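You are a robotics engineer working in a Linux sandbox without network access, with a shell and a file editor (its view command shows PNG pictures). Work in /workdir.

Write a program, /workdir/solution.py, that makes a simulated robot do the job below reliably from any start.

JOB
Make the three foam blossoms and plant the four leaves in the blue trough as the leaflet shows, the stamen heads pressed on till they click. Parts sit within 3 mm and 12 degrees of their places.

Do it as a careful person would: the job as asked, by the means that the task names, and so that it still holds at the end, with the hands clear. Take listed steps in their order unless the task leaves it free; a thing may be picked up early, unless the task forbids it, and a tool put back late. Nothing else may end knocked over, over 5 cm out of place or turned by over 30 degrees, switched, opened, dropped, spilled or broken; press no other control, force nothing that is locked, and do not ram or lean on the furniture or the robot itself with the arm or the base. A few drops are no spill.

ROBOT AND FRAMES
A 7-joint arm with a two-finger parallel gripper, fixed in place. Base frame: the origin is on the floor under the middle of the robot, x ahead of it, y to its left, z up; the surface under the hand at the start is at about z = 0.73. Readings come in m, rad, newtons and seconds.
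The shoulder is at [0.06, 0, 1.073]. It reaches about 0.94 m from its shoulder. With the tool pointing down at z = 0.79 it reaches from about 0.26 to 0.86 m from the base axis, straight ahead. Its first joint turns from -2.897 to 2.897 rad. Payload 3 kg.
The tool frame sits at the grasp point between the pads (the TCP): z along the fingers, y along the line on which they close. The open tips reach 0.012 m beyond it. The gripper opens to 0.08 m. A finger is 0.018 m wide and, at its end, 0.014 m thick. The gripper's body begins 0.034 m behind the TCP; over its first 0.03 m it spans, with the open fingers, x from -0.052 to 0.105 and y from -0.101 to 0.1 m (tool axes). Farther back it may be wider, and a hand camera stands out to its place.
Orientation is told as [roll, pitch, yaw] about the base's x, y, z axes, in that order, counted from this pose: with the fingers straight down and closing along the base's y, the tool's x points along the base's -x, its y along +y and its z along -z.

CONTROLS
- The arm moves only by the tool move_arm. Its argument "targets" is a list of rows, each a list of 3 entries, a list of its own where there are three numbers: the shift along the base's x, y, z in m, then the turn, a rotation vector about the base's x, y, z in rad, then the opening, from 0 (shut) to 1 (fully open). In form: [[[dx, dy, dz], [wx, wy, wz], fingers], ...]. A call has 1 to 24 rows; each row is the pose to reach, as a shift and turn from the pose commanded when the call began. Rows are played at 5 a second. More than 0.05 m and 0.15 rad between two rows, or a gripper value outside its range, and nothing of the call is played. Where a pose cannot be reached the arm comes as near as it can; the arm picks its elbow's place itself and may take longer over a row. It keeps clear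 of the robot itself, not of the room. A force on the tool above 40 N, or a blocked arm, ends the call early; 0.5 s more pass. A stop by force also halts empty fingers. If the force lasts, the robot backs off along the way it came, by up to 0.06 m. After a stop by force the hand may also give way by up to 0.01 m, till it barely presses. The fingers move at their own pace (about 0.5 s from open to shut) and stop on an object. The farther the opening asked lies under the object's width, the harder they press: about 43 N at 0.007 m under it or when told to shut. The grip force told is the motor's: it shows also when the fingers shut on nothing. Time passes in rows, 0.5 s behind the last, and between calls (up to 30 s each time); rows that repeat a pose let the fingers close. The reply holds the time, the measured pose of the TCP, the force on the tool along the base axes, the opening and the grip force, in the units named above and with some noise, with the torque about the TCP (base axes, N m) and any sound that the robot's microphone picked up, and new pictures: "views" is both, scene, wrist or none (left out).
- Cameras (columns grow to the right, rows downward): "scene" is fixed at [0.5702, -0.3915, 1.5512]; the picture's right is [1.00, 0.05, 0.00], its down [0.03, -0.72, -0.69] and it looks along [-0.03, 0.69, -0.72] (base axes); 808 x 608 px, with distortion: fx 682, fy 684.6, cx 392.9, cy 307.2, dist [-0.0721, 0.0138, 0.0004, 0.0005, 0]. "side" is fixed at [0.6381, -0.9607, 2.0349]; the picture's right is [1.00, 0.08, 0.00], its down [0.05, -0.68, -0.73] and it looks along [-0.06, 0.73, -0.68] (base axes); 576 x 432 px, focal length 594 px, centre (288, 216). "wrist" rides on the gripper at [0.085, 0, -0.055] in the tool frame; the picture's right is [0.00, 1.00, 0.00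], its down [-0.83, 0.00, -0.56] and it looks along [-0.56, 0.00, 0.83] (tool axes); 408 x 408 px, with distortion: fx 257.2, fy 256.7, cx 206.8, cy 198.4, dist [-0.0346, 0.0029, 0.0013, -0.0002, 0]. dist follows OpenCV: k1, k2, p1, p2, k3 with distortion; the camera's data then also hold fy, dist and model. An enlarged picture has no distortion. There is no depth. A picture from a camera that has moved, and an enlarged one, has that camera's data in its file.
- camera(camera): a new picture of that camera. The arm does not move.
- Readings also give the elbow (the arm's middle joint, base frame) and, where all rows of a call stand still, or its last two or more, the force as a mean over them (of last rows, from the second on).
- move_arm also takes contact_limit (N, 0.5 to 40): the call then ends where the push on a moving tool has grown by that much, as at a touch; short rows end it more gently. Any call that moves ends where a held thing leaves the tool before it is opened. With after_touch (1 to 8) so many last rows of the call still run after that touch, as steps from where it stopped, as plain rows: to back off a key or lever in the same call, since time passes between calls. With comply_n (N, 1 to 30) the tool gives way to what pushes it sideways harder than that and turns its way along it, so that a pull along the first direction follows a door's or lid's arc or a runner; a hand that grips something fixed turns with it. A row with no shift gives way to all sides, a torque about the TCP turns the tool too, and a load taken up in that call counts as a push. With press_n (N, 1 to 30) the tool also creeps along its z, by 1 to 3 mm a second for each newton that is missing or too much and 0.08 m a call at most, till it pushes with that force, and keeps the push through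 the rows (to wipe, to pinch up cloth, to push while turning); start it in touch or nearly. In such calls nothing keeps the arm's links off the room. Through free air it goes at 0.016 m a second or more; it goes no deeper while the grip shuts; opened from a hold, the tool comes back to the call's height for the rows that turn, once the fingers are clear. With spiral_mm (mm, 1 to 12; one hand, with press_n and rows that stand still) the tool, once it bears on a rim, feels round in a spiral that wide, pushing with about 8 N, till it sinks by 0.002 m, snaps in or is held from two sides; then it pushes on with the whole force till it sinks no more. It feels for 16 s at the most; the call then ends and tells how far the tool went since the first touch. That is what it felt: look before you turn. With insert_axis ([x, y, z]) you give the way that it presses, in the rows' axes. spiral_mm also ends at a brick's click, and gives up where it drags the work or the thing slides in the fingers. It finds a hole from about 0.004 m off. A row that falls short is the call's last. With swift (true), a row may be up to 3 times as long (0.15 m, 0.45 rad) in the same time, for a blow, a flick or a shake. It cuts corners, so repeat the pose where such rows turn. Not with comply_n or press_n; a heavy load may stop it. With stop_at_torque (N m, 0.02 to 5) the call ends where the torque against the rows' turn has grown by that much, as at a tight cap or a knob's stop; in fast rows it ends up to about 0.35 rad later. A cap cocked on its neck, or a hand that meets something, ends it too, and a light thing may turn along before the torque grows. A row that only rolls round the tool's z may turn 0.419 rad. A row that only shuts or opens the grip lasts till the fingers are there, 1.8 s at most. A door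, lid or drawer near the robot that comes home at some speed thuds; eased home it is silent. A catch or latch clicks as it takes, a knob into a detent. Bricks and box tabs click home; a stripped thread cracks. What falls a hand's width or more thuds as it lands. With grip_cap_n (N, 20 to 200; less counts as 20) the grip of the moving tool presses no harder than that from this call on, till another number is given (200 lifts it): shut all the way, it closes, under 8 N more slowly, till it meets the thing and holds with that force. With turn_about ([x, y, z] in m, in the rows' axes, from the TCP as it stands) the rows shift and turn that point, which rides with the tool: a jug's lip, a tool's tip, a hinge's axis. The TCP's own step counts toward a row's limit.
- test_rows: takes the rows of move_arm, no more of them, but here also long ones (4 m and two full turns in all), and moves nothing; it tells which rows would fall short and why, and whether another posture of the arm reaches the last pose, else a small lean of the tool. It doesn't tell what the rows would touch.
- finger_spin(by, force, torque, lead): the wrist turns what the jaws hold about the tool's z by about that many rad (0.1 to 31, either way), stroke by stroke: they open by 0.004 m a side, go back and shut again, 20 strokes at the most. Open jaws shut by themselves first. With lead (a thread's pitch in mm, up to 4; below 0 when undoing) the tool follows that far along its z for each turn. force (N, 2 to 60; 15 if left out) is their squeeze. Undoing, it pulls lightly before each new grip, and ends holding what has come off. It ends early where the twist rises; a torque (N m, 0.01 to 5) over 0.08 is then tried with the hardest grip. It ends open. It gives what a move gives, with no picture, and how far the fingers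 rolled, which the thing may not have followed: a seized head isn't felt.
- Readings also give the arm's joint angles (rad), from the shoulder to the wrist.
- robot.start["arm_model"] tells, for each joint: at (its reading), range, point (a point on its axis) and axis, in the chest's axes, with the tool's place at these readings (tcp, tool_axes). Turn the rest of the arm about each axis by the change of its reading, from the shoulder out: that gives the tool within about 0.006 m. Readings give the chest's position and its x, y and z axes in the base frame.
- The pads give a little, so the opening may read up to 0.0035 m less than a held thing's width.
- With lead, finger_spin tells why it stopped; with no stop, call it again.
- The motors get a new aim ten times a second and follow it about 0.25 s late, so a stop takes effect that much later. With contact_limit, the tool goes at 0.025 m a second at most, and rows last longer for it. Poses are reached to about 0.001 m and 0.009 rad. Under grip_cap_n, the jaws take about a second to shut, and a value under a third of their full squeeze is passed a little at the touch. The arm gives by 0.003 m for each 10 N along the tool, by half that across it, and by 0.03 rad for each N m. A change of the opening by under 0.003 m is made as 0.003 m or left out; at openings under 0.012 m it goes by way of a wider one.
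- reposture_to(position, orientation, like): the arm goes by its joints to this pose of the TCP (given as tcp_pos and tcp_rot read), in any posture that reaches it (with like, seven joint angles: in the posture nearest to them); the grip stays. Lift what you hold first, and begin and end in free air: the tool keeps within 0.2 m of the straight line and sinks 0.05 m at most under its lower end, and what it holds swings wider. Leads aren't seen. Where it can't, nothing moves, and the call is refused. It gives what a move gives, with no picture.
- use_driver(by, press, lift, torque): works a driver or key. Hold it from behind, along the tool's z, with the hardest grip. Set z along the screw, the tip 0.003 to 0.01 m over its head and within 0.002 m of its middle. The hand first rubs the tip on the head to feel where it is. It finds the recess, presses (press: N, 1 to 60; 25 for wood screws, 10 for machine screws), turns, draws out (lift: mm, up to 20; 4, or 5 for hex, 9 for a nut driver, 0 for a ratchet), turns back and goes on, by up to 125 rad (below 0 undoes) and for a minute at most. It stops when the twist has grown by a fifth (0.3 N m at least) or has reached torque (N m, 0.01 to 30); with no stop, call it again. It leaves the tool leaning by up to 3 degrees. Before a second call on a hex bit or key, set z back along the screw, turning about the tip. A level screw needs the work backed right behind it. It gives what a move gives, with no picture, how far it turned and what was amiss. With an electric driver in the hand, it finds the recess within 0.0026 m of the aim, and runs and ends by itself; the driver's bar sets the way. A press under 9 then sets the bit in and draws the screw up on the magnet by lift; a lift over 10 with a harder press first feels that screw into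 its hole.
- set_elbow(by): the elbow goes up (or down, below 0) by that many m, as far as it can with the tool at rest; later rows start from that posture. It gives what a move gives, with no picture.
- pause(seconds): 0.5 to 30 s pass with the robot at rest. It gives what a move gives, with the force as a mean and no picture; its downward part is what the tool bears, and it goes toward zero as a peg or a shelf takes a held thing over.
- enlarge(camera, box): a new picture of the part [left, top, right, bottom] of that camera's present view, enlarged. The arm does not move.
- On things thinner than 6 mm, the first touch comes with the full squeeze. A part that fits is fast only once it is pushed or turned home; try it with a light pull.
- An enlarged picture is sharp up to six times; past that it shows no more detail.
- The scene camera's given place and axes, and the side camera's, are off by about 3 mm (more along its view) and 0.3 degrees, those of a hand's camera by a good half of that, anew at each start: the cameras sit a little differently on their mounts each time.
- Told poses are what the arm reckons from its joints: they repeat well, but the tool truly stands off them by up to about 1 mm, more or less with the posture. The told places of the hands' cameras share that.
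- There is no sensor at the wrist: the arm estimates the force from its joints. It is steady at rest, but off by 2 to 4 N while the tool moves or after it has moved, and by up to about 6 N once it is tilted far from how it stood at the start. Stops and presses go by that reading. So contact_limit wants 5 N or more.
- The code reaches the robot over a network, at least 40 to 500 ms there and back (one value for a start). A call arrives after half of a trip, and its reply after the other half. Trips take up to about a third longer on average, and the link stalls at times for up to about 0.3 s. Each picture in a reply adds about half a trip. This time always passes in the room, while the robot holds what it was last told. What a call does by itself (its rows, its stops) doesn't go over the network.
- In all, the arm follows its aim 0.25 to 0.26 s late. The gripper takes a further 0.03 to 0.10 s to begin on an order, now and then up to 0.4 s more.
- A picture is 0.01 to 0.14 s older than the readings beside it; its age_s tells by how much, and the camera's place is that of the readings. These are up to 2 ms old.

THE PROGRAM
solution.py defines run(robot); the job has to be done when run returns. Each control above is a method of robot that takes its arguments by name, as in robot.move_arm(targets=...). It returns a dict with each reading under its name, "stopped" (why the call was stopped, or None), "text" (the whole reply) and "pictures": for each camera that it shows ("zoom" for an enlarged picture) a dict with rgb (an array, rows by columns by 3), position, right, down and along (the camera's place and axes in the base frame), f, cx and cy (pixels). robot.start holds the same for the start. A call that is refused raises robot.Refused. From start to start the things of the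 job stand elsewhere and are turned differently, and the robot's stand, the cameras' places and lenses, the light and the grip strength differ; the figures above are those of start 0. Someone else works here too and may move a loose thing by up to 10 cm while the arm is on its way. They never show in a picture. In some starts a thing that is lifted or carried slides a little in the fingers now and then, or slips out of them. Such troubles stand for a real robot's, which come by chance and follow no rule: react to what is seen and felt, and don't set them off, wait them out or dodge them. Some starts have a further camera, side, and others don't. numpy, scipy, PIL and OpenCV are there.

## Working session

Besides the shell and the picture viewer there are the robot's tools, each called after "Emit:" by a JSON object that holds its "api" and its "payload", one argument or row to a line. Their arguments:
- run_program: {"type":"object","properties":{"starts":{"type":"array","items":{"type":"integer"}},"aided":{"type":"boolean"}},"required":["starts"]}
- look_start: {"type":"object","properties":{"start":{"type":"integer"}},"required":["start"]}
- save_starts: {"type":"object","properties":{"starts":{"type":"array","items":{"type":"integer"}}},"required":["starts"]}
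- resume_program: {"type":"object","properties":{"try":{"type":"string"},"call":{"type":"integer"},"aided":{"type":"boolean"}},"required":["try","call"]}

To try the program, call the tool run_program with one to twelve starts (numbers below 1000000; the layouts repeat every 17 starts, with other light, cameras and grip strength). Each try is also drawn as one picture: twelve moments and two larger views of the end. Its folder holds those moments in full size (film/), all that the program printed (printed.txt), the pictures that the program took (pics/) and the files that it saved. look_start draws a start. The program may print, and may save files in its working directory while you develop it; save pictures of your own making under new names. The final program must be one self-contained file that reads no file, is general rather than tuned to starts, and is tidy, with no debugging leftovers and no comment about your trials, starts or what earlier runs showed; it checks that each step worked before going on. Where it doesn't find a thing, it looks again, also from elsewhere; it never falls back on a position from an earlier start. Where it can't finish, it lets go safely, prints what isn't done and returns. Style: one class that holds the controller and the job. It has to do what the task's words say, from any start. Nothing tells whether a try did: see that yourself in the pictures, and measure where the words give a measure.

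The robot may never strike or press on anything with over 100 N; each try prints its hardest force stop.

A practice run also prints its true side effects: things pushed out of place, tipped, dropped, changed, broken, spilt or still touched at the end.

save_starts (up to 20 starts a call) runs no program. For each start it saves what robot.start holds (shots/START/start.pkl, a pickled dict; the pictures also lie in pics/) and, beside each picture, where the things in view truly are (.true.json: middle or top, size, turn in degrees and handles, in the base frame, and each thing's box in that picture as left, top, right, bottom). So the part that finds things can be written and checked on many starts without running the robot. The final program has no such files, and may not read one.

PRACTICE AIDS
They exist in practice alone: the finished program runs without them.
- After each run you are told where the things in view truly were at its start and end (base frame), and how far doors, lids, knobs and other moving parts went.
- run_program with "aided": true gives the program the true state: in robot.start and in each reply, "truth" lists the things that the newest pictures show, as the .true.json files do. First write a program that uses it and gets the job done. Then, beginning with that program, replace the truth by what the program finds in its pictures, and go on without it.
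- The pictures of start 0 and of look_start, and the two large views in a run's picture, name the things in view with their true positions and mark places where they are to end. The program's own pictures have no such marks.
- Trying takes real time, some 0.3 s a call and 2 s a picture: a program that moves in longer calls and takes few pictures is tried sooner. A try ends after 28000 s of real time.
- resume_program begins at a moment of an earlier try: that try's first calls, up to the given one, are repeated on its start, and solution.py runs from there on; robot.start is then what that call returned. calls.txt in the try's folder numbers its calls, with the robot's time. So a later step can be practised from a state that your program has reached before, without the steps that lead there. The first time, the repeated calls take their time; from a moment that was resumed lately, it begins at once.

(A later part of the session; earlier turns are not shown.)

```bash
cd /workdir && cat src/a_geom.py src/b_kit.py src/c_view.py
```

```text
"""Builds the foam blossom kit: leaves, calyxes, petal layers and stamen heads, in the leaflet's order."""
from types import SimpleNamespace as Record

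import cv2
import numpy as np
from scipy.ndimage import distance_transform_edt
from scipy.spatial import cKDTree
from scipy.spatial.transform import Rotation

MM = 0.001
UP = np.array([0.0, 0.0, 1.0])


# ---------------------------------------------------------------- poses (4 x 4 matrices)

def unit(v):
    v = np.asarray(v, float)
    return v / np.maximum(np.linalg.norm(v, axis=-1, keepdims=True), 1e-12)


def pose(position=(0, 0, 0), axes=np.eye(3)):
    T = np.eye(4)
    T[:3, :3], T[:3, 3] = axes, position
    return T


def turn(vector):
    return pose(axes=cv2.Rodrigues(np.asarray(vector, float))[0])


def spin(degrees):
    return turn(UP * np.radians(degrees))


def shifted(T, shift):
    return pose(shift) @ T


def nudged(T, step):
    """T shifted by step[:3] and turned about its own origin by step[3:6], in the outer frame."""
    return pose(T[:3, 3] + step[:3], turn(step[3:6])[:3, :3] @ T[:3, :3])


def inverse(T):
    return np.linalg.inv(T)


def apply(T, points):
    return np.asarray(points, float) @ T[:3, :3].T + T[:3, 3]


def rotation_between(A, B):
    return Rotation.from_matrix(B[:3, :3] @ A[:3, :3].T).as_rotvec()


def distance(A, B):
    return float(np.linalg.norm(A[:3, 3] - B[:3, 3]))


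def angle(a, b):
    return float(np.degrees(np.arccos(np.clip(unit(a) @ unit(b), -1, 1))))


def heading(v):
    return float(np.degrees(np.arctan2(v[1], v[0])))


def bearing(degrees):
    return np.array([np.cos(np.radians(degrees)), np.sin(np.radians(degrees)), 0.0])


def wrapped(degrees, period=360.0):
    return (degrees + period / 2) % period - period / 2


def frame(z, x):
    """Axes with the given z, and x as near to the given one as can be."""
    z = unit(z)
    y = unit(np.cross(z, x))
    return np.column_stack([np.cross(y, z), y, z])


# ---------------------------------------------------------------- meshes (built in mm)

def grid_faces(rows, columns, closed):
    i, j = np.meshgrid(np.arange(rows - 1), np.arange(columns - (not closed)), indexing="ij")
    a, b = (i * columns + j).ravel(), (i * columns + (j + 1) % columns).ravel()
    return np.concatenate([np.column_stack([a, b, b + columns]), np.column_stack([a, b + columns, a + columns])])


def surface(points, closed=False):
    points = np.asarray(points, float)
    return points.reshape(-1, 3), grid_faces(*points.shape[:2], closed)


def lathe(profile, at=(0, 0), sides=20):
    """The solid of revolution of (radius, height) pairs."""
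    a = np.linspace(0, 2 * np.pi, sides, endpoint=False)
    rings = [np.column_stack([at[0] + max(r, 0.01) * np.cos(a), at[1] + max(r, 0.01) * np.sin(a), z + 0 * a])
             for r, z in profile]
    return surface(rings, closed=True)


def spread_out(points, count):
    """So many of the points, as far apart as may be."""
    chosen, apart = [], np.linalg.norm(points - points.mean(0), axis=1) + 1
    for _ in range(count):
        chosen.append(points[apart.argmax()])
        apart = np.minimum(apart, np.linalg.norm(points - chosen[-1], axis=1))
    return np.array(chosen)


def mesh(pieces, spacing, crease=35):
    """Joins pieces, and lays sample points along all edges that could show as a contour."""
    starts = np.cumsum([0] + [len(v) for v, _ in pieces])
    vertices = np.concatenate([v for v, _ in pieces]) * MM
    faces = np.concatenate([f + s for (_, f), s in zip(pieces, starts)])
    corners = vertices[faces]
    normals = unit(np.cross(corners[:, 1] - corners[:, 0], corners[:, 2] - corners[:, 0]) * 1e9)
    sides = {}
    for index, face in enumerate(faces):
        for k in range(3):
            sides.setdefault(tuple(sorted((face[k], face[k - 1]))), []).append(index)
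    ends, beside = np.array(list(sides)), np.array([(f[0], f[-1]) for f in sides.values()])
    bend = np.sum(normals[beside[:, 0]] * normals[beside[:, 1]], 1)
    sharp = (beside[:, 0] == beside[:, 1]) | (bend < np.cos(np.radians(crease)))
    length = np.linalg.norm(vertices[ends[:, 1]] - vertices[ends[:, 0]], axis=1) / MM
    count = np.ceil(length / spacing).astype(int) * (length > 0.1) * (sharp | (bend < 0.99999))
    edge = np.repeat(np.arange(len(ends)), count)
    share = np.concatenate([(np.arange(n) + 0.5) / n for n in count if n])[:, None]
    first, second = vertices[ends[edge, 0]], vertices[ends[edge, 1]]
    points = first + (second - first) * share
    return Record(vertices=vertices, faces=faces, normals=normals, points=points, tangents=unit(second - first),
                  beside=beside[edge], sharp=sharp[edge], hull=spread_out(points, 120),
                  middle=(vertices.min(0) + vertices.max(0)) / 2)


# ---------------------------------------------------------------- the kit (mm)
# The trough's frame: origin in the middle of the soil, x along it to the right, y towards the leaflet.

HOLES = ((-125, -30), (-45, -30), (45, -30), (125, -30))
LEAF_HEADINGS = (-145, -105, -75, -35)
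STEMS = ((-95, 22, 30), (0, 22, 48), (95, 22, 30))
PIN_LENGTH, LEAF_PIN = 40.3, 16 * MM
LAYERS = ("calyx", "large", "medium", "small")
NAMES = dict(leaf="leaf", calyx="calyx", large="large petal layer", medium="medium petal layer",
             small="small petal layer", head="stamen head")
LAYER_HEADINGS = dict(calyx=0, large=0, medium=36, small=0)
HUBS = dict(calyx=(7.55, 11.8), large=(6.2, 7.2), medium=(6.2, 7.2), small=(6.2, 7.2))
# A blade: its thickness, its cupping, and along its rib the radius, the height and the half width.
BLADES = dict(
    calyx=(0.6, 0.19, [(5.3, 9.7, 3.5), (7.1, 9.8, 4.5), (8.9, 9.7, 4.7), (11.2, 9.4, 4.0), (13.6, 9.0, 2.7),
                       (15.3, 8.6, 1.5), (16.5, 8.3, 0.6), (17.1, 8.1, 0.1)]),
    large=(0.95, 0.1, [(5.0, 1.3, 2.5), (9.3, 1.3, 6.5), (13.6, 1.8, 8.3), (19.2, 3.2, 10.1), (24.4, 5.8, 10.6),
                       (27.6, 8.7, 8.4), (29.3, 11.1, 5.0), (30.0, 12.3, 0.6)]),
    medium=(0.95, 0.1, [(3.9, 0.9, 2.5), (8.0, 1.2, 5.3), (12.0, 1.9, 7.0), (17.1, 3.7, 8.8), (21.4, 6.9, 8.8),
                        (23.7, 10.3, 6.7), (24.5, 12.9, 4.1), (24.6, 14.2, 0.6)]),
    small=(0.95, 0.12, [(3.6, 1.1, 2.0), (7.2, 1.1, 4.3), (10.8, 2.0, 5.8), (15.0, 4.5, 7.3), (18.1, 8.2, 6.9),
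                        (19.6, 11.5, 5.1), (20.0, 14.0, 3.2), (20.1, 15.2, 0.4)]),
    leaf=(0.8, 0.16, [(1.1, 9.5, 2.5), (8.3, 14.1, 9.1), (15.9, 17.8, 12.9), (26.6, 21.6, 13.6), (37.7, 23.8, 10.2),
                      (46.2, 24.4, 5.9), (51.9, 24.2, 2.3), (54.7, 24.0, 0.3)]))


def blade(kind, degrees=0):
    thickness, cupping, stations = BLADES[kind]
    radius, height, half = np.array(stations).T[:, :, None]
    slope = np.arctan2(np.gradient(height, axis=0), np.gradient(radius, axis=0))
    across = np.array([-1, -0.5, 0, 0.5, 1, 1, 0.5, 0, -0.5, -1])
    lift = cupping * half * across ** 2 + np.repeat([0.5, -0.5], 5) * thickness
    points = np.dstack([radius - np.sin(slope) * lift, half * across, height + np.cos(slope) * lift])
    return surface(apply(spin(degrees), points), closed=True)


def part_mesh(kind):
    if kind == "leaf":
        return mesh([lathe([(0, -16), (1.55, -16), (3, -14), (3, 0), (6, 0), (6, 17), (4, 20), (0, 20)], sides=16),
                     blade(kind)], 1.5)
    if kind == "head":
        return mesh([lathe([(2.2, 1), (3.2, 0), (5.6, 0), (6.1, 0.5), (6.1, 8.2), (5.6, 10.9), (4.9, 10.9),
                            (7.6, 21), (7.2, 22.6), (3.6, 24), (0, 24.7)])], 1.0)
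    radius, height = HUBS[kind]
    hub = lathe([(2.18, 0), (radius, 0), (radius, height), (2.18, height), (2.18, 0)])
    return mesh([hub] + [blade(kind, 72 * k) for k in range(5)], 1.5)


def trough_mesh():
    def outline(length, width, radius, z):
        return [(sx * (length - radius) + radius * np.cos(a), sy * (width - radius) + radius * np.sin(a), z)
                for k, (sx, sy) in enumerate([(1, 1), (-1, 1), (-1, -1), (1, -1)])
                for a in (np.linspace(0, 1, 5) + k) * np.pi / 2]
    pieces = [surface([outline(147, 50, 12, -40), outline(147, 50, 12, 0), outline(142.8, 45.8, 7.9, 0)], closed=True),
              surface([outline(142.8, 45.8, 7.9, -0.01), outline(0.04, 0.04, 0.02, -0.01)], closed=True)]
    pieces += [lathe([(5.25, 0), (3.2, 0)], hole, 16) for hole in HOLES]
    return mesh(pieces + stem_pieces(), 3)


def stem_pieces():
    return [lathe([(2.9, 0), (2.9, z - 5), (5.6, z), (1.75, z), (1.75, z + PIN_LENGTH - 2), (0.4, z + PIN_LENGTH)],
                  (x, y), 12) for x, y, z in STEMS]


MODELS = {kind: part_mesh(kind) for kind in LAYERS + ("leaf", "head")}
MODELS.update(trough=trough_mesh(), stems=mesh(stem_pieces(), 1))


# ---------------------------------------------------------------- pictures

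def make_view(picture):
    """A picture as a pinhole view, with its colours in Lab."""
    rgb = np.ascontiguousarray(picture["rgb"])
    focal = np.array([picture["f"], picture.get("fy", picture["f"])], float)
    centre = np.array([picture["cx"], picture["cy"]], float) - 0.5
    if "dist" in picture:
        matrix = np.array([[focal[0], 0, centre[0]], [0, focal[1], centre[1]], [0, 0, 1]])
        maps = cv2.initUndistortRectifyMap(matrix, np.array(picture["dist"], float), None, matrix,
                                           rgb.shape[1::-1], cv2.CV_32FC1)
        rgb = cv2.remap(rgb, *maps, cv2.INTER_CUBIC, borderMode=cv2.BORDER_REPLICATE)
    axes = Rotation.from_matrix(np.column_stack([picture[k] for k in ("right", "down", "along")])).as_matrix()
    told = pose(picture["position"], axes)
    lab = cv2.cvtColor(cv2.GaussianBlur(rgb.astype(np.float32) / 255, (0, 0), 0.7), cv2.COLOR_RGB2Lab)
    return Record(rgb=rgb, lab=lab, focal=focal, centre=centre, told=told, eye=told, size=np.array(rgb.shape[1::-1]),
                  screens=[])


def pixels(view, points, eye=None):
    eye = view.eye if eye is None else eye
    local = (np.asarray(points, float) - eye[:3, 3]) @ eye[:3, :3]
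    return local[..., :2] / np.maximum(local[..., 2:], 1e-3) * view.focal + view.centre


def rays(view, uv):
    flat = (np.asarray(uv, float) - view.centre) / view.focal
    return unit(np.concatenate([flat, np.ones_like(flat[..., :1])], -1) @ view.eye[:3, :3].T)


def at_height(view, uv, z):
    ray = rays(view, uv)
    return view.eye[:3, 3] + ray * (z - view.eye[2, 3]) / np.minimum(ray[..., 2:], -1e-3)


def sample(image, uv):
    flat = np.asarray(uv, np.float32).reshape(-1, 2)
    padded = np.resize(flat, (len(flat) // 512 + 1, 512, 2))
    values = cv2.remap(image, padded, None, cv2.INTER_LINEAR, borderMode=cv2.BORDER_REPLICATE)
    return values.reshape(-1, *image.shape[2:])[:len(flat)].reshape(*np.shape(uv)[:-1], *image.shape[2:])


def in_picture(view, uv, margin=2):
    return np.all((uv >= margin) & (uv <= view.size - 1 - margin), -1)


def in_sight(view, points):
    """Whether each point lies in the picture, with none of the view's screens (a pose and boxes) before it."""
    seen = in_picture(view, pixels(view, points))
    for T, solids in view.screens:
        seen &= ~screened(apply(inverse(T), view.eye[:3, 3]), apply(inverse(T), points), solids)
    return seen


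def silhouette(view, model, T):
    mask = np.zeros(view.rgb.shape[:2], np.uint8)
    uv = np.clip(pixels(view, apply(T, model.vertices)), -2000, 3000)
    for triangle in np.round(uv[model.faces] * 8).astype(np.int32):
        cv2.fillConvexPoly(mask, triangle, 1, shift=3)
    return mask


def contour(view, model, T):
    """The model's sample points that show as edges: their numbers, pixels and normals in the picture."""
    eye = apply(inverse(T), view.eye[:3, 3])
    corners = model.vertices[model.faces] - eye
    facing = np.sum(model.normals * corners[:, 0], 1) < 0
    index = np.flatnonzero(model.sharp | (facing[model.beside[:, 0]] != facing[model.beside[:, 1]]))
    points = apply(T, model.points[index])
    uv, keep = pixels(view, points), in_sight(view, points)
    index, uv = index[keep], uv[keep]
    sight = model.points[index] - eye
    walls = np.cross(corners, np.roll(corners, 1, 1))
    volume = np.sum(walls[:, 0] * corners[:, 1], 1)
    weights = np.einsum("pk,fck->cpf", sight, walls / np.where(np.abs(volume) < 1e-18, 1e-18, volume)[:, None, None],
                        optimize=True)
    nearer = 1 + 0.5 * MM / np.linalg.norm(sight, axis=1, keepdims=True)
    hidden = np.any((weights.min(0) > 1e-4) & (weights.sum(0) > nearer), 1)
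    index, uv = index[~hidden], uv[~hidden]
    along = unit(pixels(view, apply(T, model.points[index] + model.tangents[index] * 1e-4)) - uv)
    return index, uv, np.column_stack([along[:, 1], -along[:, 0]])


def nearest_edges(view, uv, normals, reach):
    """How far along each normal the best colour edge lies (pixels), and how strong it is."""
    reach = int(np.ceil(reach))
    steps = np.arange(-reach - 2, reach + 3)
    line = uv[:, None] + steps[None, :, None] * normals[:, None]
    side = normals[:, None, ::-1] * [1.2, -1.2]
    colours = (sample(view.lab, line - side) + sample(view.lab, line) + sample(view.lab, line + side)) / 3
    slope = np.linalg.norm((colours[:, 2:] - colours[:, :-2]) * [0.7, 1, 1], axis=2)
    middle = slope[:, 1:-1]
    peaks = (middle >= slope[:, :-2]) & (middle >= slope[:, 2:])
    merit = peaks * np.sqrt(middle) * np.exp(-0.5 * (steps[2:-2] / (0.6 * reach)) ** 2)
    best, rows = merit.argmax(1), np.arange(len(uv))
    before, peak, after = slope[rows, best], slope[rows, best + 1], slope[rows, best + 2]
    fraction = 0.5 * (before - after) / np.minimum(before - 2 * peak + after, -1e-6)
    return best - reach + np.clip(fraction, -0.5, 0.5), peak * peaks[rows, best]
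```

```bash
cd /workdir && cat src/d_fit.py src/e_find.py src/f_arm.py src/g_room.py src/h_parts.py
```

```text
# ---------------------------------------------------------------- fitting models to pictures

def squashed(T, axis, share):
    """T with the thing squeezed by that share along the axis, about its own origin."""
    return pose(T[:3, 3], (np.eye(3) - share * np.outer(axis, axis)) @ T[:3, :3])


def edge_equations(view, model, T, reach):
    """For each edge point seen: the point, its pixel's gradient, the miss in pixels and a weight."""
    index, uv, normals = contour(view, model, T)
    points = apply(T, model.points[index])
    if not len(index):
        return points, points, np.zeros(0), np.zeros(0), 1.0
    local = apply(inverse(view.eye), points)
    scaled = normals * view.focal / local[:, 2:]
    gradient = np.column_stack([scaled, -np.sum(scaled * local[:, :2], 1) / local[:, 2]]) @ view.eye[:3, :3].T
    reach = max(2.0, reach * view.focal[0] / np.median(local[:, 2]))
    miss, strength = nearest_edges(view, uv, normals, reach)
    return points, gradient, miss, np.clip((strength - 1) / 8, 0, 1), reach


def robust_step(jacobian, miss, weight, scale, stiffness, offset):
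    """Least squares that discounts stray edges, with a pull of offset + step towards nil."""
    step = np.zeros(jacobian.shape[1])
    for widen in (4, 2, 1.4, 1, 1, 1):
        trust = jacobian.T * (weight / (1 + ((miss - jacobian @ step) / (scale * widen)) ** 2))
        step = np.linalg.solve(trust @ jacobian + np.diag(stiffness), trust @ miss - stiffness * offset)
    return step


def refine(model, T, views, reaches=(3, 2, 1.2, 0.7, 0.5), shift=5.0, tilt=20.0, twist=20.0, axis=UP, squash=0.0,
           squash_doubt=1e-5):
    """Moves the model till its contours lie on the pictures' edges. Doubts and reaches are in mm and degrees."""
    doubt = np.r_[np.ones(3) * shift * MM, np.radians([tilt, tilt, twist]), squash_doubt]
    offset = np.zeros(7)
    for reach in reaches:
        rows = []
        for view in views:
            points, gradient, miss, weight, span = edge_equations(view, model, squashed(T, axis, squash), reach * MM)
            arm = points - T[:3, 3]
            jacobian = np.column_stack([gradient, np.cross(arm, gradient), -(gradient @ axis) * (arm @ axis)])
            rows.append((jacobian, miss, weight * 0.2, np.full(len(miss), max(0.5, span / 5))))
        step = robust_step(*map(np.concatenate, zip(*rows)), doubt ** -2.0, offset)
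        offset += step
        T, squash = nudged(T, step), squash + step[6]
    return Record(pose=T, squash=squash, fit=edge_fit(model, squashed(T, axis, squash), views))


def edge_fit(model, T, views):
    """The share of the model's contour that lies on an edge."""
    hits = []
    for view in views:
        _, _, miss, weight, span = edge_equations(view, model, T, 0.7 * MM)
        hits.append((np.abs(miss) < 0.65 * span) * np.minimum(1, 3 * weight))
    hits = np.concatenate(hits)
    return float(hits.sum() / max(len(hits), 30))


# ---------------------------------------------------------------- finding the trough

def from_above(view, T, bounds, cell):
    """The picture laid on the xy plane of T, within (left, right, near, far); rows run along y."""
    x, y = np.meshgrid(np.arange(*bounds[:2], cell), np.arange(*bounds[2:], cell))
    points = apply(T, np.dstack([x, y, 0 * x]))
    return sample(view.lab, pixels(view, points)), in_sight(view, points), points


def trough_guesses(view, height, count=4):
    """Poses at which the picture shows a bluish, light rim round darker, browner soil; the best first."""
    cell = 3 * MM
    lab, seen, points = from_above(view, pose(UP * height), (-0.3, 1.2, -1.2, 1.2), cell)
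    rim_like = (0.5 * lab[..., 0] - lab[..., 1] - lab[..., 2]) * seen
    x, y = np.meshgrid(*[np.arange(-55, 56) * cell / MM] * 2)
    guesses = []
    for degrees in range(0, 180, 3):
        along, across = np.abs(apply(spin(-degrees), np.dstack([x, y, 0 * x]))[..., :2]).transpose(2, 0, 1)
        out = np.maximum(along - 145, across - 48)
        scores = []
        for side in ((along > across + 97), (along <= across + 97)):
            rim, soil = side & (np.abs(out) < 3), side & (out < -5) & (out > -17)
            scores.append(cv2.filter2D(rim_like, -1, (rim / rim.sum() - soil / soil.sum()).astype(np.float32)))
        score = np.minimum(*scores) + scores[1]
        best = np.unravel_index(score.argmax(), score.shape)
        guesses.append((score[best], pose(points[best]) @ spin(degrees)))
    guesses.sort(key=lambda guess: -guess[0])
    return [T if T[:2, 1] @ T[:2, 3] > 0 else T @ spin(180) for _, T in guesses[:count]]


def calibrate(views, world, mount, reaches):
    """The trough's pose and the hand camera's true seat, from pictures of the trough."""
    doubt = np.array([30, 30, 30, 0.5, 0.5, 50, 2, 2, 2, 5, 5, 5]) * MM
    offset = np.zeros(12)
    for reach in reaches:
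        rows = []
        for view in views:
            view.eye, view.screens = view.told @ mount, view.screens[:1]
            points, gradient, miss, weight, span = edge_equations(view, MODELS["trough"], world, reach * MM)
            axes = view.eye[:3, :3]
            jacobian = np.hstack([gradient, np.cross(points - world[:3, 3], gradient), -gradient @ axes,
                                  -np.cross(points - view.eye[:3, 3], gradient) @ axes])
            rows.append((jacobian, miss, weight * 0.2, np.full(len(miss), max(0.5, span / 5))))
        step = robust_step(*map(np.concatenate, zip(*rows)), doubt ** -2.0, offset)
        offset += step
        world, mount = nudged(world, step[:6]), mount @ nudged(np.eye(4), step[6:])
    return world, mount, edge_fit(MODELS["trough"], world, views)


# ---------------------------------------------------------------- the arm's joints

def make_arm(start, world):
    """The arm in the given frame; its limits leave out a straight elbow and a hand folded back."""
    model = start["arm_model"]
    chest = inverse(world) @ pose(start["chest position"], np.transpose(start["chest axes"]))
    limits = np.transpose(model["range"]) + [[0.06], [-0.06]]
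    limits[0, 1], limits[0, 3], limits[1, 5] = -0.9, 0.66, 2.5
    return Record(at=np.array(model["at"]), limits=limits, points=apply(chest, model["point"]),
                  axes=unit(model["axis"] @ chest[:3, :3].T), ahead=heading(chest[:3, 0]),
                  tool=chest @ pose(model["tcp"], np.transpose(model["tool_axes"])))


def forward(arm, postures):
    """For each posture: the tool's pose, and a point and the axis of each joint."""
    chain = np.tile(np.eye(4), (len(postures), 1, 1))
    points, axes = np.zeros((2, len(postures), 7, 3))
    for k, angles in enumerate((postures - arm.at).T[:, :, None, None]):
        points[:, k] = chain[:, :3, :3] @ arm.points[k] + chain[:, :3, 3]
        axes[:, k] = chain[:, :3, :3] @ arm.axes[k]
        generator = np.zeros((4, 4))
        generator[:3] = np.column_stack([np.cross(np.eye(3), arm.axes[k]), np.cross(arm.points[k], arm.axes[k])])
        chain = chain @ (np.eye(4) + np.sin(angles) * generator + (1 - np.cos(angles)) * (generator @ generator))
    return chain @ arm.tool, points, axes


def solve(arm, goals, postures, rounds=30, ease=0.15):
    """Postures near the given ones that reach the goals, eased off the joints' ends, and whether they do."""
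    low, high = arm.limits
    for k in range(rounds + 1):
        tools, points, axes = forward(arm, postures)
        turns = Rotation.from_matrix(goals[..., :3, :3] @ tools[:, :3, :3].transpose(0, 2, 1)).as_rotvec()
        miss = np.hstack([goals[..., :3, 3] - tools[:, :3, 3], 0.3 * turns])
        if k == rounds:
            return postures, np.linalg.norm(miss, axis=1) < 1.5 * MM
        jacobian = np.concatenate([np.cross(axes, tools[:, None, :3, 3] - points), 0.3 * axes], 2).transpose(0, 2, 1)
        free = np.where((postures <= low) | (postures >= high), 0.1, 1.0)[:, None]
        weighted = (jacobian * free).transpose(0, 2, 1)
        pseudo = weighted @ np.linalg.inv(jacobian @ weighted + 1e-4 * np.eye(6))
        drift = ease * (k < rounds - 4) * (np.clip(postures, low + 0.6, high - 0.6) - postures)
        step = drift + (pseudo @ (miss - (jacobian @ drift[..., None])[..., 0])[..., None])[..., 0]
        postures = np.clip(postures + step / np.maximum(1, np.abs(step).max(1, keepdims=True) / 0.35), low, high)


def within_reach(arm, tools):
    """A quick test that sorts out poses for which the wrist would be too far from the shoulder."""
    span = tools[:, :3, 3] - 0.207 * tools[:, :3, 2] - arm.points[1]
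    along = np.sum(span * tools[:, :3, 2], 1)
    return np.hypot(along, np.linalg.norm(np.cross(span, tools[:, :3, 2]), axis=1) - 0.088) < 0.714


def postures_for(arm, tools, present):
    """For each pose several postures, found from the present one and from some usual ones, and which reach it."""
    usual = np.array([[0, 0.5, 0, 1.7, wrist, 1.0, roll] for wrist in (-1.8, 0, 1.8) for roll in (-2.3, 0.7)])
    seeds = np.tile(np.vstack([present, usual]), (len(tools), 1, 1))
    away = tools[:, :3, 3] - arm.points[0]
    seeds[:, 1:, 0] = np.radians(wrapped(np.degrees(np.arctan2(away[:, 1], away[:, 0])) - arm.ahead))[:, None]
    postures, reached = solve(arm, np.repeat(tools, seeds.shape[1], 0), seeds.reshape(-1, 7))
    return postures.reshape(seeds.shape), reached.reshape(seeds.shape[:2])


def strain(arm, postures):
    """Nil in an easy posture, and up to about one with a joint at its end."""
    slack = np.minimum(postures - arm.limits[0], arm.limits[1] - postures)
    slack[..., 3] += 0.15
    return np.sum(np.maximum(0, 1 - slack / 0.35) ** 2, -1)


# ---------------------------------------------------------------- room and hand as boxes (built in mm)

def boxes(*rows):
    """Boxes from rows of x, y and z ranges."""
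    return np.array(rows, float).reshape(-1, 3, 2) * MM


def box_gap(points, box):
    gap = -np.inf
    for k in range(3):
        gap = np.maximum(gap, np.maximum(box[k, 0] - points[..., k], points[..., k] - box[k, 1]))
    return gap


def box_corners(box):
    return np.array(np.meshgrid(*box)).reshape(3, -1).T


def chain_points(corners, spacing):
    """Points along a line through the corners."""
    corners = np.array(corners, float)
    return np.concatenate([np.linspace(a, b, int(np.linalg.norm(b - a) / spacing) + 2)
                           for a, b in zip(corners, corners[1:])]) * MM


def top_edges(box, spacing):
    return chain_points(box_corners(box)[[1, 3, 7, 5, 1]] / MM, spacing)


def screened(eye, points, solids):
    """Whether a box stands between the eye and each point."""
    sight = points - eye
    ends = (solids + [MM, -MM] - eye[..., None, :, None]) / np.where(sight == 0, 1e-9, sight)[..., None, :, None]
    near, far = ends.min(-1).max(-1), ends.max(-1).min(-1)
    return np.any((near < far) & (far > 0) & (near < 1), -1)


# The work place, in the trough's frame.
BENCH, MAT, TROUGH, RACK, CLOTH, WALL = ROOM = boxes(
    (-617, 1500, -248, 450, -800, -46), (-420, 380, -190, 130, -60, -40), (-147, 147, -50, 50, -60, 0),
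    (186, 214, -149, 90, -60, -22), (270, 490, 185, 400, -60, 10), (-2000, 2000, 440, 600, -800, 1500))
LEAFLET, LEAFLET_LEAN = boxes((-268, 226, 141, 600, -60, 220))[0], np.tan(np.radians(29))
RACK_HOLES = ((200, -135), (200, -65), (200, 5), (200, 75))
PEGS = ((335, 20), (335, -50), (335, -120))
EDGES = np.concatenate(
    [top_edges(MAT, 8), top_edges(TROUGH, 5), top_edges(RACK, 5), top_edges(CLOTH, 15),
     chain_points([(-268, 141, -46), (-268, 288, 220), (226, 288, 220), (226, 141, -46)], 15)]
    + [chain_points([(x, y, -40), (x, y, -33)], 4) for x, y in PEGS])
STEM_POINTS = np.concatenate([chain_points([(x + side, y - side, 0), (x - side, y + side, z + PIN_LENGTH)], 4)
                              for x, y, z in STEMS for side in (-2, 2)])
# In the tool's frame: a finger (y counted from its pad), and the rest of the hand.
FINGER = boxes((-8.75, 8.75, 0, 14, -5, 12), (-10, 10, 5, 20, -14, -5), (-11, 11, 10, 26, -34, -14))
PALM = boxes((-23, 23, -102, 102, -60, -34), (-29, 29, -102, 102, -110, -60), (-52, 0, -18, 18, -86, -45),
             (60, 108, -15, 15, -86, -47), (0, 90, -10, 10, -105, -62), (-46, 46, -100, 100, -155, -108))
HAND_CORNERS = np.concatenate([box_corners(box) for box in (*PALM, boxes((-9, 9, -54, 54, 0, 12))[0])])
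POINTING_DOWN = pose(axes=np.diag([-1.0, 1.0, -1.0]))
PALM_MARGIN, ARM_MARGIN, PAD_TIP, PAD_HALF, FULL_OPENING = 5 * MM, 12 * MM, 12 * MM, 8.75 * MM, 80 * MM


def finger_boxes(opening):
    right = FINGER + np.array([0, opening / 2, 0])[:, None]
    left = right.copy()
    left[:, 1] = -right[:, 1, ::-1]
    return np.concatenate([right, left])


def room_gap(points):
    sheared = points - (points[..., 2:] - BENCH[2, 1]) * [0, LEAFLET_LEAN, 0]
    return np.min([box_gap(points, box) for box in ROOM] + [0.85 * box_gap(sheared, LEAFLET)], 0)


def support_height(points):
    """The height of what lies under each point."""
    return np.max([np.where(box_gap(points * [1, 1, 0] + UP * box[2, 0], box) <= 0, box[2, 1], BENCH[2, 1])
                   for box in (MAT, TROUGH, RACK)], 0)


def carried(tools, points):
    """Points of the tool's frame, for each of the tool's poses."""
    return points @ tools[:, :3, :3].transpose(0, 2, 1) + tools[:, None, :3, 3]


def points_gap(tools, narrow, wide, points):
    """How far the hand keeps from the points, at each pose and any opening from narrow to wide."""
    if not len(points):
        return np.ones(len(tools))
    local = ((points - tools[:, None, :3, 3]) @ tools[:, :3, :3]).astype(np.float32)
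    local[..., 1] = np.abs(local[..., 1])
    gaps = [box_gap(local, box).min(1) - PALM_MARGIN for box in PALM]
    narrow, wide = np.reshape(narrow, (-1, 1)) / 2, np.reshape(wide, (-1, 1)) / 2
    local[..., 1] -= np.clip(local[..., 1] - 7 * MM, narrow, wide)
    return np.min(gaps + [box_gap(local, box).min(1) for box in FINGER], 0)


def nearby_gap(tools, opening, points):
    """As points_gap, for many poses and points: those far from the hand are left out."""
    gap, opening = np.ones(len(tools)), np.broadcast_to(opening, len(tools))
    for first in range(0, len(tools), 30):
        batch = slice(first, first + 30)
        hull = carried(tools[batch], HAND_CORNERS).reshape(-1, 3)
        near = points[box_gap(points, np.column_stack([hull.min(0), hull.max(0)])) < 0.03]
        gap[batch] = points_gap(tools[batch], opening[batch], opening[batch], near)
    return gap


def hand_gap(tools, opening, things):
    """How far the hand keeps from the room and from the points of things, at each pose."""
    opening = np.broadcast_to(opening, len(tools))
    spread = opening[:, None, None] / 2 * tools[:, None, :3, 1]
    corners = np.concatenate([box_corners(box) for box in FINGER])
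    fingers = np.hstack([carried(tools, corners) + spread, carried(tools, corners * [1, -1, 1]) - spread])
    palm = carried(tools, np.concatenate([box_corners(box) for box in PALM]))
    gap = np.minimum(room_gap(fingers).min(1), room_gap(palm).min(1) - PALM_MARGIN)
    free = gap > -2 * MM
    gap[free] = np.minimum(gap[free], nearby_gap(tools[free], opening[free], np.concatenate([EDGES, things])))
    return gap


def arm_gap(arm, postures, things):
    """How far the forearm and the wrist keep from the room and from the points of things."""
    tools, points, axes = forward(arm, postures)
    elbow, wrist = points[:, 3], points[:, 4]
    balls = np.stack([elbow + (wrist - elbow) * share for share in (0, 0.25, 0.5, 0.75, 1)]
                     + [wrist + side * 0.065 * axes[:, 5] for side in (-1, 1)]
                     + [tools[:, :3, 3] - back * tools[:, :3, 2] for back in (0.252, 0.207, 0.162)], 1)
    radii = np.array([90, 75, 70, 70, 62, 55, 55, 55, 60, 52]) * MM
    nearest = cKDTree(things).query(balls)[0]
    return (np.minimum(room_gap(balls), nearest) - radii).min(1) - ARM_MARGIN


# ---------------------------------------------------------------- telling parts from what they lie on

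BACKDROP_TINTS = np.array([(0.2, -0.32), (0.06, 0.03), (0.23, -0.26), (-0.06, 0.04), (0.04, -0.03)])


def backdrop(view):
    """What each pixel would show without the parts: 0 hidden or unknown, 1 wood, 2 mat, 3 soil, 4 trough, 5 floor."""
    uv = np.dstack(np.meshgrid(*[np.arange(0.5, n, 2) for n in view.size]))
    eye, bench, mat, soil = view.eye[:3, 3], *[at_height(view, uv, box[2, 1]) for box in (BENCH, MAT, TROUGH)]
    label = np.where(bench[..., 1] < BENCH[1, 0], 5, 1)
    label[box_gap(mat, MAT) < 1e-6] = 2
    label[screened(eye, bench, ROOM[3:4] + [-MM, MM])] = 1
    label[screened(eye, bench, ROOM[2:3] + [-MM, MM])] = 4
    label[box_gap(soil * [1, 1, 0] - 0.01 * UP, TROUGH) < -4.2 * MM] = 3
    shear = np.array([[1, 0, 0, 0], [0, 1, LEAFLET_LEAN, -LEAFLET_LEAN * BENCH[2, 1]], [0, 0, 1, 0], [0, 0, 0, 1]])
    for T, solids in ((shear, LEAFLET[None]), (np.eye(4), ROOM[4:])):
        label[screened(apply(inverse(T), eye), apply(inverse(T), bench), solids + [-3 * MM, 3 * MM])] = 0
    label[np.abs(bench[..., 0] + 0.02) > 0.592] = 0
    return cv2.resize(label.astype(np.uint8), tuple(view.size), interpolation=cv2.INTER_NEAREST)


def hand_mask(view):
    mask, (T, solids) = np.zeros(view.rgb.shape[:2], np.uint8), view.screens[0]
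    for box in solids[:2 * len(FINGER)] + [-2 * MM, 2 * MM]:
        cv2.fillConvexPoly(mask, cv2.convexHull(pixels(view, apply(T, box_corners(box))).astype(np.int32)), 1)
    return mask > 0


def tints(view):
    """Red and blue against green, as logarithms: these change little with shade."""
    logs = np.log(cv2.GaussianBlur(view.rgb.astype(np.float32), (0, 0), 0.9) + 6)
    return logs[..., ::2] - logs[..., 1:2]


def foreground(view, known):
    """The pixels that differ from the backdrop, and those of which nothing can be told, as at known things."""
    label, tint, green = backdrop(view), tints(view), view.rgb[..., 1].astype(np.float32)
    grain = np.linalg.norm(at_height(view, view.centre, MAT[2, 1]) - view.eye[:3, 3]) / view.focal[0] / MM
    blind = (label == 0) | hand_mask(view)
    for model, T in known:
        if in_picture(view, pixels(view, apply(T, model.vertices))).any():
            blind |= cv2.dilate(silhouette(view, model, T), disc(1.5 / grain)) > 0
    odd, borders = np.full(label.shape, 9.0), np.zeros(label.shape)
    for k, usual in enumerate(BACKDROP_TINTS, 1):
        plain = (label == k) & (np.linalg.norm(tint - usual, axis=2) < 0.22) & ~blind
        typical = np.median(np.vstack([tint[plain], np.tile(usual, (200, 1))]), 0)
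        way = typical - usual
        share = np.clip((tint - usual) @ way / (way @ way + 1e-6), 0.6 * (np.linalg.norm(way) < 0.09), 1)
        differs = np.linalg.norm(tint - usual - share[..., None] * way, axis=2)
        if k == 1:
            paler = cv2.morphologyEx(cv2.blur(view.rgb[..., 2], (3, 3)), cv2.MORPH_TOPHAT, disc(11 / grain)) > 18
            differs = np.where(view.rgb[..., 0] > 250, np.maximum(paler & (tint[..., 1] > -0.2), -0.36 - tint[..., 1]), differs)
        if k == 2 and plain.any():
            differs[green > 2.3 * np.median(green[plain])] = 1
        near = cv2.dilate((label == k).astype(np.uint8), disc(2.5 / grain)) > 0
        odd, borders = np.where(near, np.minimum(odd, differs), odd), borders + near
    mask = ((odd > np.where(borders > 1, 0.17, 0.12)) & ~blind).astype(np.uint8)
    mask = cv2.morphologyEx(mask, cv2.MORPH_OPEN, disc(0.7 / grain))
    return cv2.morphologyEx(mask, cv2.MORPH_CLOSE, disc(1.0 / grain)) > 0, blind


def disc(radius):
    return cv2.getStructuringElement(cv2.MORPH_ELLIPSE, (2 * max(1, int(round(radius))) + 1,) * 2)
```

```bash
cd /workdir && cat src/i_search.py src/j_grasp.py
```

```text
# ---------------------------------------------------------------- finding parts, however they lie

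COLOURS = dict(calyx="green", leaf="green", large="white", medium="yellow", head="yellow", small="orange")
SOCKETS = cKDTree(np.array(HOLES + RACK_HOLES) * MM)
SYMMETRY = dict(calyx=72, large=72, medium=72, small=72, leaf=360, head=1)


def make_part(kind, T, sure, merit=0.0):
    return Record(kind=kind, pose=T, sure=sure, merit=merit)


def part_points(part, T=None):
    return apply(part.pose if T is None else T, MODELS[part.kind].hull)


def middle_of(part):
    return apply(part.pose, MODELS[part.kind].middle)


def grain_at(view, point):
    """The width of a pixel at the point."""
    return np.linalg.norm(point - view.eye[:3, 3]) / view.focal[0]


def opened(mask, radius):
    return cv2.morphologyEx(mask.astype(np.uint8), cv2.MORPH_OPEN, disc(radius)) > 0


def grown(mask, radius):
    return cv2.dilate(mask.astype(np.uint8), disc(radius)) > 0


def colour_patches(view, mask, grain):
    """Where the mask clearly has the colour of one or another kind of part."""
    red, blue = tints(view).transpose(2, 0, 1)
    green, pale = (red < -0.12) & (blue < -0.2), blue > -0.58
    patches = dict(green=(green, 1), white=(~green & (blue > -0.7) & (view.rgb[..., 1] > 90), 7),
                   yellow=(~green & ~pale & (red < 0.35), 2.5), orange=(~pale & (red >= 0.33), 3.5))
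    return {colour: opened(mask & patch, radius * MM / grain) for colour, (patch, radius) in patches.items()}


def all_orientations(kind):
    count = 110
    height, round_about = 1 - 2 * np.arange(count) / (count - 0.99), 2.39996 * np.arange(count)
    tips = np.column_stack([np.cos(round_about), np.sin(round_about), 0 * height]) * np.arccos(height)[:, None]
    spins = np.linspace(0, SYMMETRY[kind], SYMMETRY[kind] // 20 + 1, endpoint=False)
    return (np.array([turn(tip) for tip in tips])[:, None] @ np.array([spin(a) for a in spins])).reshape(-1, 4, 4)


def settle(model, poses, shadows, scale):
    """One step that draws each pose into the shadows' room and out to their outlines, and its cost before that."""
    points, every = carried(poses, model.hull), np.arange(len(poses))[:, None]
    spots, pulls, weights = [], [], []
    for view, way_in, outline, grain in ((each.view, each.way_in, each.outline, each.grain) for each in shadows):
        uv = pixels(view, points).astype(np.float32)
        nearest = (np.sum(uv ** 2, 2)[:, None] - 2 * outline @ uv.transpose(0, 2, 1)).argmin(2)
        way_out = outline - uv[every, nearest]
        way_out *= np.maximum(0, 1 - 1.2 * MM / (grain * np.linalg.norm(way_out, axis=2, keepdims=True) + 1e-9))
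        for spot, way in ((points, sample(way_in, uv)), (points[every, nearest], way_out)):
            spots.append(spot)
            pulls.append(way @ view.eye[:3, :2].T * grain)
            weights.append(np.full(spot.shape[1], (2 if spot is points else 1) / spot.shape[1] / len(shadows)))
    gaps = np.where(SOCKETS.query(points[..., :2])[0] < 5 * MM, 1, room_gap(points))
    spots = np.hstack(spots + [points[every, gaps.argmin(1)[:, None]]])
    pulls = np.hstack(pulls + [-gaps.min(1)[:, None, None] * UP])
    weights = np.concatenate(weights + [[0.1]])
    length, middles = np.linalg.norm(pulls, axis=2), carried(poses, model.middle[None])
    rows = np.concatenate([unit(pulls), np.cross(spots - middles, unit(pulls)) / 0.015], 2)
    trust = (rows * (weights / (1 + (length / scale) ** 2) ** 2)[..., None]).transpose(0, 2, 1)
    step = np.linalg.solve(trust @ rows + 0.015 * np.eye(6), trust @ length[..., None])[..., 0]
    moved = poses.copy()
    moved[:, :3, :3] = Rotation.from_rotvec(step[:, 3:] / 0.015).as_matrix() @ poses[:, :3, :3]
    moved[:, :3, 3] = middles[:, 0] + step[:, :3] - moved[:, :3, :3] @ model.middle
    return moved, np.minimum(length, scale) @ weights / scale


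def turned_apart(kind, A, B):
    """The angle between two poses of a part, leaving out turns that make no difference."""
    between = inverse(A) @ B
    twist = np.degrees(np.arctan2(between[1, 0] - between[0, 1], between[0, 0] + between[1, 1]))
    return max(angle(A[:3, 2], B[:3, 2]), abs(wrapped(twist, SYMMETRY[kind])))


def likely_poses(kind, poses, shadows):
    """The few different poses, reached from the given ones, that match the shadows best."""
    for count, scale in zip(np.geomspace(len(poses), 120, 14).astype(int), np.geomspace(0.01, 0.002, 14)):
        poses, cost = settle(MODELS[kind], poses[:count], shadows, scale)
        poses, cost = poses[cost.argsort()], np.sort(cost)
    chosen = []
    for T in poses[cost < 1.4 * cost[0] + 0.08]:
        if len(chosen) < 8 and all(turned_apart(kind, T, S) > 15 or distance(T, S) > 0.006 for S in chosen):
            chosen.append(T)
    return chosen


def shadow(sight, blob):
    """The sight with a blob, points on its outline, and the way into the room from each pixel."""
    way_in = distance_transform_edt(~sight.room, return_distances=False, return_indices=True) - np.indices(blob.shape)
    way_in[:, [0, -1]], way_in[:, :, [0, -1]] = 0, 0
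    outline = np.argwhere(blob & grown(~blob, 1))[:, ::-1].astype(np.float32)
    return Record(**vars(sight), blob=blob, outline=spread_out(outline, 50),
                  way_in=np.dstack(way_in[::-1]).astype(np.float32))


def head_sense(T, view):
    """Above nil if the head's top is the redder end, as its anthers are."""
    red = tints(view)[..., 0]
    foot, top = [sample(red, pixels(view, apply(T, [(x * MM, y * MM, z * MM) for x in (-3, 0, 3) for y in (-3, 0, 3)])))
                 for z in (4, 21)]
    return float(np.clip(np.median(top) - np.median(foot), -0.15, 0.15))


def judged(kind, fit, shadows):
    """The fit as a part, with how much of the blobs it explains (mm squared) and whether it can be trusted."""
    covered = spilt = sense = 0.0
    for each in shadows:
        area = silhouette(each.view, MODELS[kind], fit.pose) * (each.grain / MM) ** 2 / len(shadows)
        covered, spilt = covered + area[each.blob].sum(), spilt + area[~each.room].sum()
        sense += 1.5 * head_sense(fit.pose, each.view) / len(shadows) if kind == "head" else 0
    sense += 0.05 * fit.pose[2, 2] * (kind in LAYERS)
    return make_part(kind, fit.pose, spilt < 0.25 * covered and fit.fit > 0.62,
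                     (covered - 1.5 * spilt) * (0.2 + fit.fit + sense))


def blobs_of(mask, grain):
    """The mask's separate patches, without specks, the largest first."""
    mask = opened(mask, 0.8 * MM / grain)
    _, labels, stats, _ = cv2.connectedComponentsWithStats(grown(mask, 3 * MM / grain).astype(np.uint8))
    blobs = [(labels == k) & mask for k in np.argsort(-stats[1:, 4]) + 1]
    return [blob for blob in blobs if blob.sum() * (grain / MM) ** 2 > 90]


def coloured_blobs(sight, colour):
    """The blobs not yet explained that hold this colour, less what has another."""
    foreign = np.any([patch for other, patch in sight.patches.items() if other != colour], 0) & ~sight.patches[colour]
    blobs = blobs_of(sight.left & ~grown(foreign, 1.5 * MM / sight.grain), sight.grain)
    return [blob for blob in blobs if np.sum(blob & sight.patches[colour]) * (sight.grain / MM) ** 2 > 35]


def explain(colour, blob, sights, random):
    """The part of that colour which best explains a blob of the last sight, and what the others show there."""
    view, uv = sights[-1].view, np.argwhere(blob)[:, ::-1]
    on_soil = support_height(at_height(view, uv.mean(0), 0.008)) == 0
    spots = at_height(view, uv, 0.008 + (0 if on_soil else MAT[2, 1]))
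    point, kinds = spots.mean(0), [kind for kind in COLOURS if COLOURS[kind] == colour]
    if np.any(grown(blob, 2) & sights[-1].cut) and np.abs(uv - view.centre).max(1).min() > view.size[0] / 6:
        return make_part(kinds[-1], pose(point - MODELS[kinds[-1]].middle), False)
    shadows = [shadow(sights[-1], blob)]
    for sight in sights[:-1]:
        there = np.zeros_like(blob)
        there[tuple(np.clip(pixels(sight.view, spots), 0, sight.view.size - 1).astype(int).T[::-1])] = True
        same = [other for other in coloured_blobs(sight, colour) if np.any(other & grown(there, 4 * MM / sight.grain))]
        if same:
            shadows.append(shadow(sight, np.any(same, 0)))
    parts = []
    for kind in kinds:
        poses = all_orientations(kind)
        poses = np.resize(poses, (max(600, len(poses)), 4, 4))
        aside = (random.choice(spots, len(poses)) - point) * random.random((len(poses), 1)) ** 2
        poses[:, :3, 3] = point + aside - poses[:, :3, :3] @ MODELS[kind].hull.mean(0)
        for T in likely_poses(kind, poses, shadows):
            fit = refine(MODELS[kind], T, [each.view for each in shadows], shift=1.5 * len(shadows), tilt=8, twist=8)
            parts.append(judged(kind, fit, shadows))
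    return max(parts, key=lambda part: part.merit)


def make_sight(view, known):
    """A view sorted into what is left to explain, its colours, and the room within which a part may lie."""
    grain = grain_at(view, at_height(view, view.centre, MAT[2, 1]))
    mask, blind = foreground(view, [(MODELS["stems"], np.eye(4))] + [(MODELS[part.kind], part.pose) for part in known])
    room = blind | mask | ~grown(~grown(mask, 3 * MM / grain), 3 * MM / grain)
    cut = np.pad(hand_mask(view)[1:-1, 1:-1], 1, constant_values=True)
    return Record(view=view, grain=grain, left=mask, room=room, cut=cut, patches=colour_patches(view, mask, grain))


def parts_in(views, known, random):
    """The parts, other than the known ones, that the last view shows."""
    sights, parts = [make_sight(view, known) for view in views], []
    last = sights[-1]
    for _ in range(20):
        blobs = [(colour, blob) for colour in last.patches for blob in coloured_blobs(last, colour)]
        if not blobs:
            break
        colour, blob = max(blobs, key=lambda entry: entry[1].sum())
        parts.append(part := explain(colour, blob, sights, random))
        for sight in sights if part.sure else []:
            sight.left &= ~grown(silhouette(sight.view, MODELS[part.kind], part.pose), 2.5 * MM / sight.grain)
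        if np.sum(last.left & blob) > 0.85 * blob.sum():
            last.left &= ~blob
    return parts


def merged(old, new):
    """Both lists of parts, without the doubtful ones that another part accounts for."""
    parts = []
    for part in sorted(new + old, key=lambda part: (not part.sure, -part.merit)):
        alike = [other for other in parts if COLOURS[other.kind] == COLOURS[part.kind]]
        if all(np.linalg.norm((part_points(other) - middle_of(part))[:, :2], axis=1).min() > 0.012 if not part.sure else
               np.linalg.norm(middle_of(other) - middle_of(part)) > 0.009 for other in alike):
            parts.append(part)
    return parts


# ---------------------------------------------------------------- ways to hold the parts (mm and degrees)

PAD = box_corners(FINGER[0])[:, ::2]


def pinches(sides, leans, pasts, lows):
    """Tool poses in a part's frame that close across its axis, each with the camera on either hand: coming from a
    side, leaning so far off the axis, the pads reaching so far past the axis and so low along it."""
    side, lean, past, low = [a.ravel() for a in np.meshgrid(sides, leans, pasts, lows)]
    tools, rounds = np.tile(np.eye(4), (2, len(side), 1, 1))
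    tools[:, :3, :3] = Rotation.from_rotvec(np.outer(np.radians(lean), [0, 1, 0])).as_matrix() @ POINTING_DOWN[:3, :3]
    tools[:, :3:2, 3] = np.column_stack([-past, low]) * MM - (tools[:, :3:2, :3:2] @ PAD.T).min(2)
    rounds[:, :3, :3] = Rotation.from_rotvec(np.outer(np.radians(side), UP)).as_matrix()
    return np.concatenate([rounds @ tools, rounds @ tools @ spin(180)])


def grasp_set(tools, cost, width, grip, spread):
    """Grasps of a place that wide, with the opening that holds it and the one with which the hand comes and goes."""
    return [Record(tools=tools, cost=cost + np.zeros(len(tools)), width=width * MM, grip=grip * MM, spread=spread * MM)]


def shank_grasps(span, width, grip, spread, lows, cost=0.0):
    """Grasps of a round shank between two heights; the more of it lies on the pads, the better."""
    tools = pinches(range(0, 360, 10), range(0, 181, 11), (3.4, 5.1, 8), lows)
    axis = carried(inverse(tools), np.outer(np.arange(*span, 0.5) * MM, UP))
    axis[..., 1] = 7 * MM
    covered = np.clip(-box_gap(axis, FINGER[0]) / (2.5 * MM), 0, 1).sum(1) / 2
    return grasp_set(tools[covered > 2.5], cost + 4 / covered[covered > 2.5], width, grip, spread)


def rim_grasps(side, low, width, grip, aside=0.0):
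    """Grasps of a layer by its rim: upright, and, for one that lies on its face, from its back."""
    grasps = []
    for lean, height in [(lean, low - lean / 12) for lean in (0, 9, 18, 27)] + [(180, -5), (168, -7), (156, -8)]:
        past = (PAD_HALF * abs(np.cos(np.radians(lean))) + 0.006 * np.sin(np.radians(lean))) / MM
        tools = np.concatenate([pinches(np.arange(5) * 72 + side + half, lean, past + sign * aside, height + up)
                                for half, sign in ((0, -1), (180, 1)) for up in (0, 1.5)])
        for roll in (0, -9, 9):
            cost = (min(lean, 180 - lean) / 22) ** 2 + abs(roll) / 8 + 0.1 * (tools[:, 2, 3] - tools[:, 2, 3].min()) / MM
            grasps += grasp_set(tools @ pose(UP * 0.005) @ turn([np.radians(roll), 0, 0]) @ pose(UP * -0.005), cost,
                                width, grip, 1.05 * width + 10)
    return grasps


def joined(grasps):
    return Record(**{name: np.concatenate([np.resize(getattr(each, name), (len(each.tools), *shape)) for each in grasps])
                     for name, shape in dict(tools=(4, 4), cost=(), width=(), grip=(), spread=()).items()})


def chosen(grasps, index):
    return Record(**{name: values[index] for name, values in vars(grasps).items()})


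GRASPS = dict(
    calyx=joined(rim_grasps(0, 3.2, 32.6, 26.5, 1)), large=joined(rim_grasps(90, 4, 56.5, 47)),
    medium=joined(rim_grasps(90, 6, 47, 39)), small=joined(rim_grasps(90, 7, 38.3, 31)),
    leaf=joined(shank_grasps((0, 17), 12, 8.8, 21, (-8, -6.6, -5, -3, 1, 3, 6))),
    head=joined(shank_grasps((11, 23), 17, 15.8, 25, (0, 3, 6, 9, 11))))
# What the fingers have to keep off while they close.
OUTRIGGERS = dict(leaf=spread_out(MODELS["leaf"].points[MODELS["leaf"].points[:, 0] > 7 * MM], 150))


def own_gap(kind, grasps):
    """How far the hand keeps from the part's blade as it comes and as it closes."""
    points = OUTRIGGERS.get(kind, [])
    return np.min([points_gap(grasps.tools, grasps.width, grasps.spread, points)]
                  + [points_gap(grasps.tools @ pose(UP * -back), grasps.spread, grasps.spread, points)
                     for back in (0.012, 0.024)], 0)


def lean_cost(arm, tools):
    """A first, quick rating of the tool's poses: upright is best; out of reach or in the table won't do."""
    lean = np.degrees(np.arccos(np.clip(-tools[:, 2, 2], -1, 1)))
    ends = carried(tools, np.array([(-PAD_HALF, 0, PAD_TIP), (PAD_HALF, 0, PAD_TIP), (0.1, 0, -0.05)]))
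    return np.where((lean < 90) & within_reach(arm, tools) & (room_gap(ends).min(1) > 0), (lean / 60) ** 2, np.inf)


def crowding_cost(tools, spread, fixed, loose):
    """Rates the room that the open hand has at the poses, and on its way out along the fingers."""
    cost = np.zeros(len(tools))
    for back, wanted in ((0, 0.5), (6, 2.5), (18, 4), (APPROACH / MM, 6)):
        index = np.flatnonzero(np.isfinite(cost))
        out = tools[index] @ pose(UP * -back * MM)
        gap, brush = hand_gap(out, spread[index], fixed) / MM, nearby_gap(out, spread[index], loose) / MM
        cost[index] += np.where((gap > 0.3) & (brush > -5),
                                np.maximum(0, 1 - gap / wanted) + np.maximum(0, 1 - brush / 3) ** 2, np.inf)
    return cost


# ---------------------------------------------------------------- where the parts go

APPROACH, HOVER = 35 * MM, 9 * MM
SEATS = dict(calyx=0, large=11.9, medium=18.5, small=25.3, head=32.5)
# How high over its seat a part may be let go (mm), the best first.
RELEASES = dict(leaf=(0,), calyx=(1.5, 4, 7), large=(3, 6, 9), medium=(3, 6, 9), small=(3, 6, 8), head=(3,))
# How a part may be laid down, and what that costs. A layer let go on its edge drops on its back.
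RESTS = dict(leaf=[(turn([side * np.pi / 2, 0, 0]) @ spin(side * 20), 6) for side in (-1, 1)],
             head=[(turn([0, 1.48, 0]) @ spin(roll), 6) for roll in range(0, 360, 20)],
             **dict.fromkeys(LAYERS, [(np.eye(4), 6)] + [(turn([0, tilt, 0]) @ spin(roll), 8 + 2 * tilt)
                                                         for tilt in (0.9, 1.25, 1.5) for roll in range(0, 72, 18)]))


def make_slots():
    """The places of all parts, in the leaflet's order. The inner leaves go first: the outer holes serve as stands."""
    slots = [Record(kind="leaf", name=f"leaf {k + 1}", mouth=0.0,
                    pose=pose(np.r_[HOLES[k], 0] * MM) @ spin(LEAF_HEADINGS[k])) for k in (1, 2, 0, 3)]
    return slots + [Record(kind=kind, name=f"{NAMES[kind]} of blossom {k + 1}", mouth=(z + PIN_LENGTH) * MM,
                           pose=pose(np.array([x, y, z + SEATS[kind]]) * MM) @ spin(LAYER_HEADINGS.get(kind, 0)))
                    for kind in SEATS for k, (x, y, z) in enumerate(STEMS)]


def make_target(T, cost, role, mouth):
    """A pose in which to let a part go, with how far over it the part's lowest end comes to the mouth."""
    return Record(pose=T, cost=cost, role=role, rise=max(0.0, mouth - T[2, 3]))


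def home_targets(slot):
    mouth = slot.mouth + (LEAF_PIN if slot.kind == "leaf" else 0)
    return [make_target(shifted(slot.pose, UP * height * MM) @ spin(yaw), 0.4 * k, "home", mouth)
            for k, height in enumerate(RELEASES[slot.kind]) for yaw in range(0, 360, max(20, SYMMETRY[slot.kind]))]


def stand_targets():
    """A leaf stuck part way into a hole, to be taken again from above."""
    return [make_target(pose(np.array([x, y, height]) * MM) @ spin(yaw), 2 + 0.05 * height ** 2, "stand", LEAF_PIN)
            for x, y in HOLES for height in (0.5, 4, 5.6, 7.2, 8.6) for yaw in range(0, 360, 20)]


def rest_targets(kind, spots):
    targets = []
    for rest, cost in RESTS[kind]:
        points = apply(rest, MODELS[kind].hull)
        resting = shifted(rest, 1.2 * MM * UP - np.r_[points[:, :2].mean(0), points[:, 2].min()])
        targets += [make_target(pose(spot) @ spin(yaw) @ resting, cost + 0.3 * k, "rest", -1)
                    for k, spot in enumerate(spots) for yaw in range(0, 360, 45)]
    return targets
```

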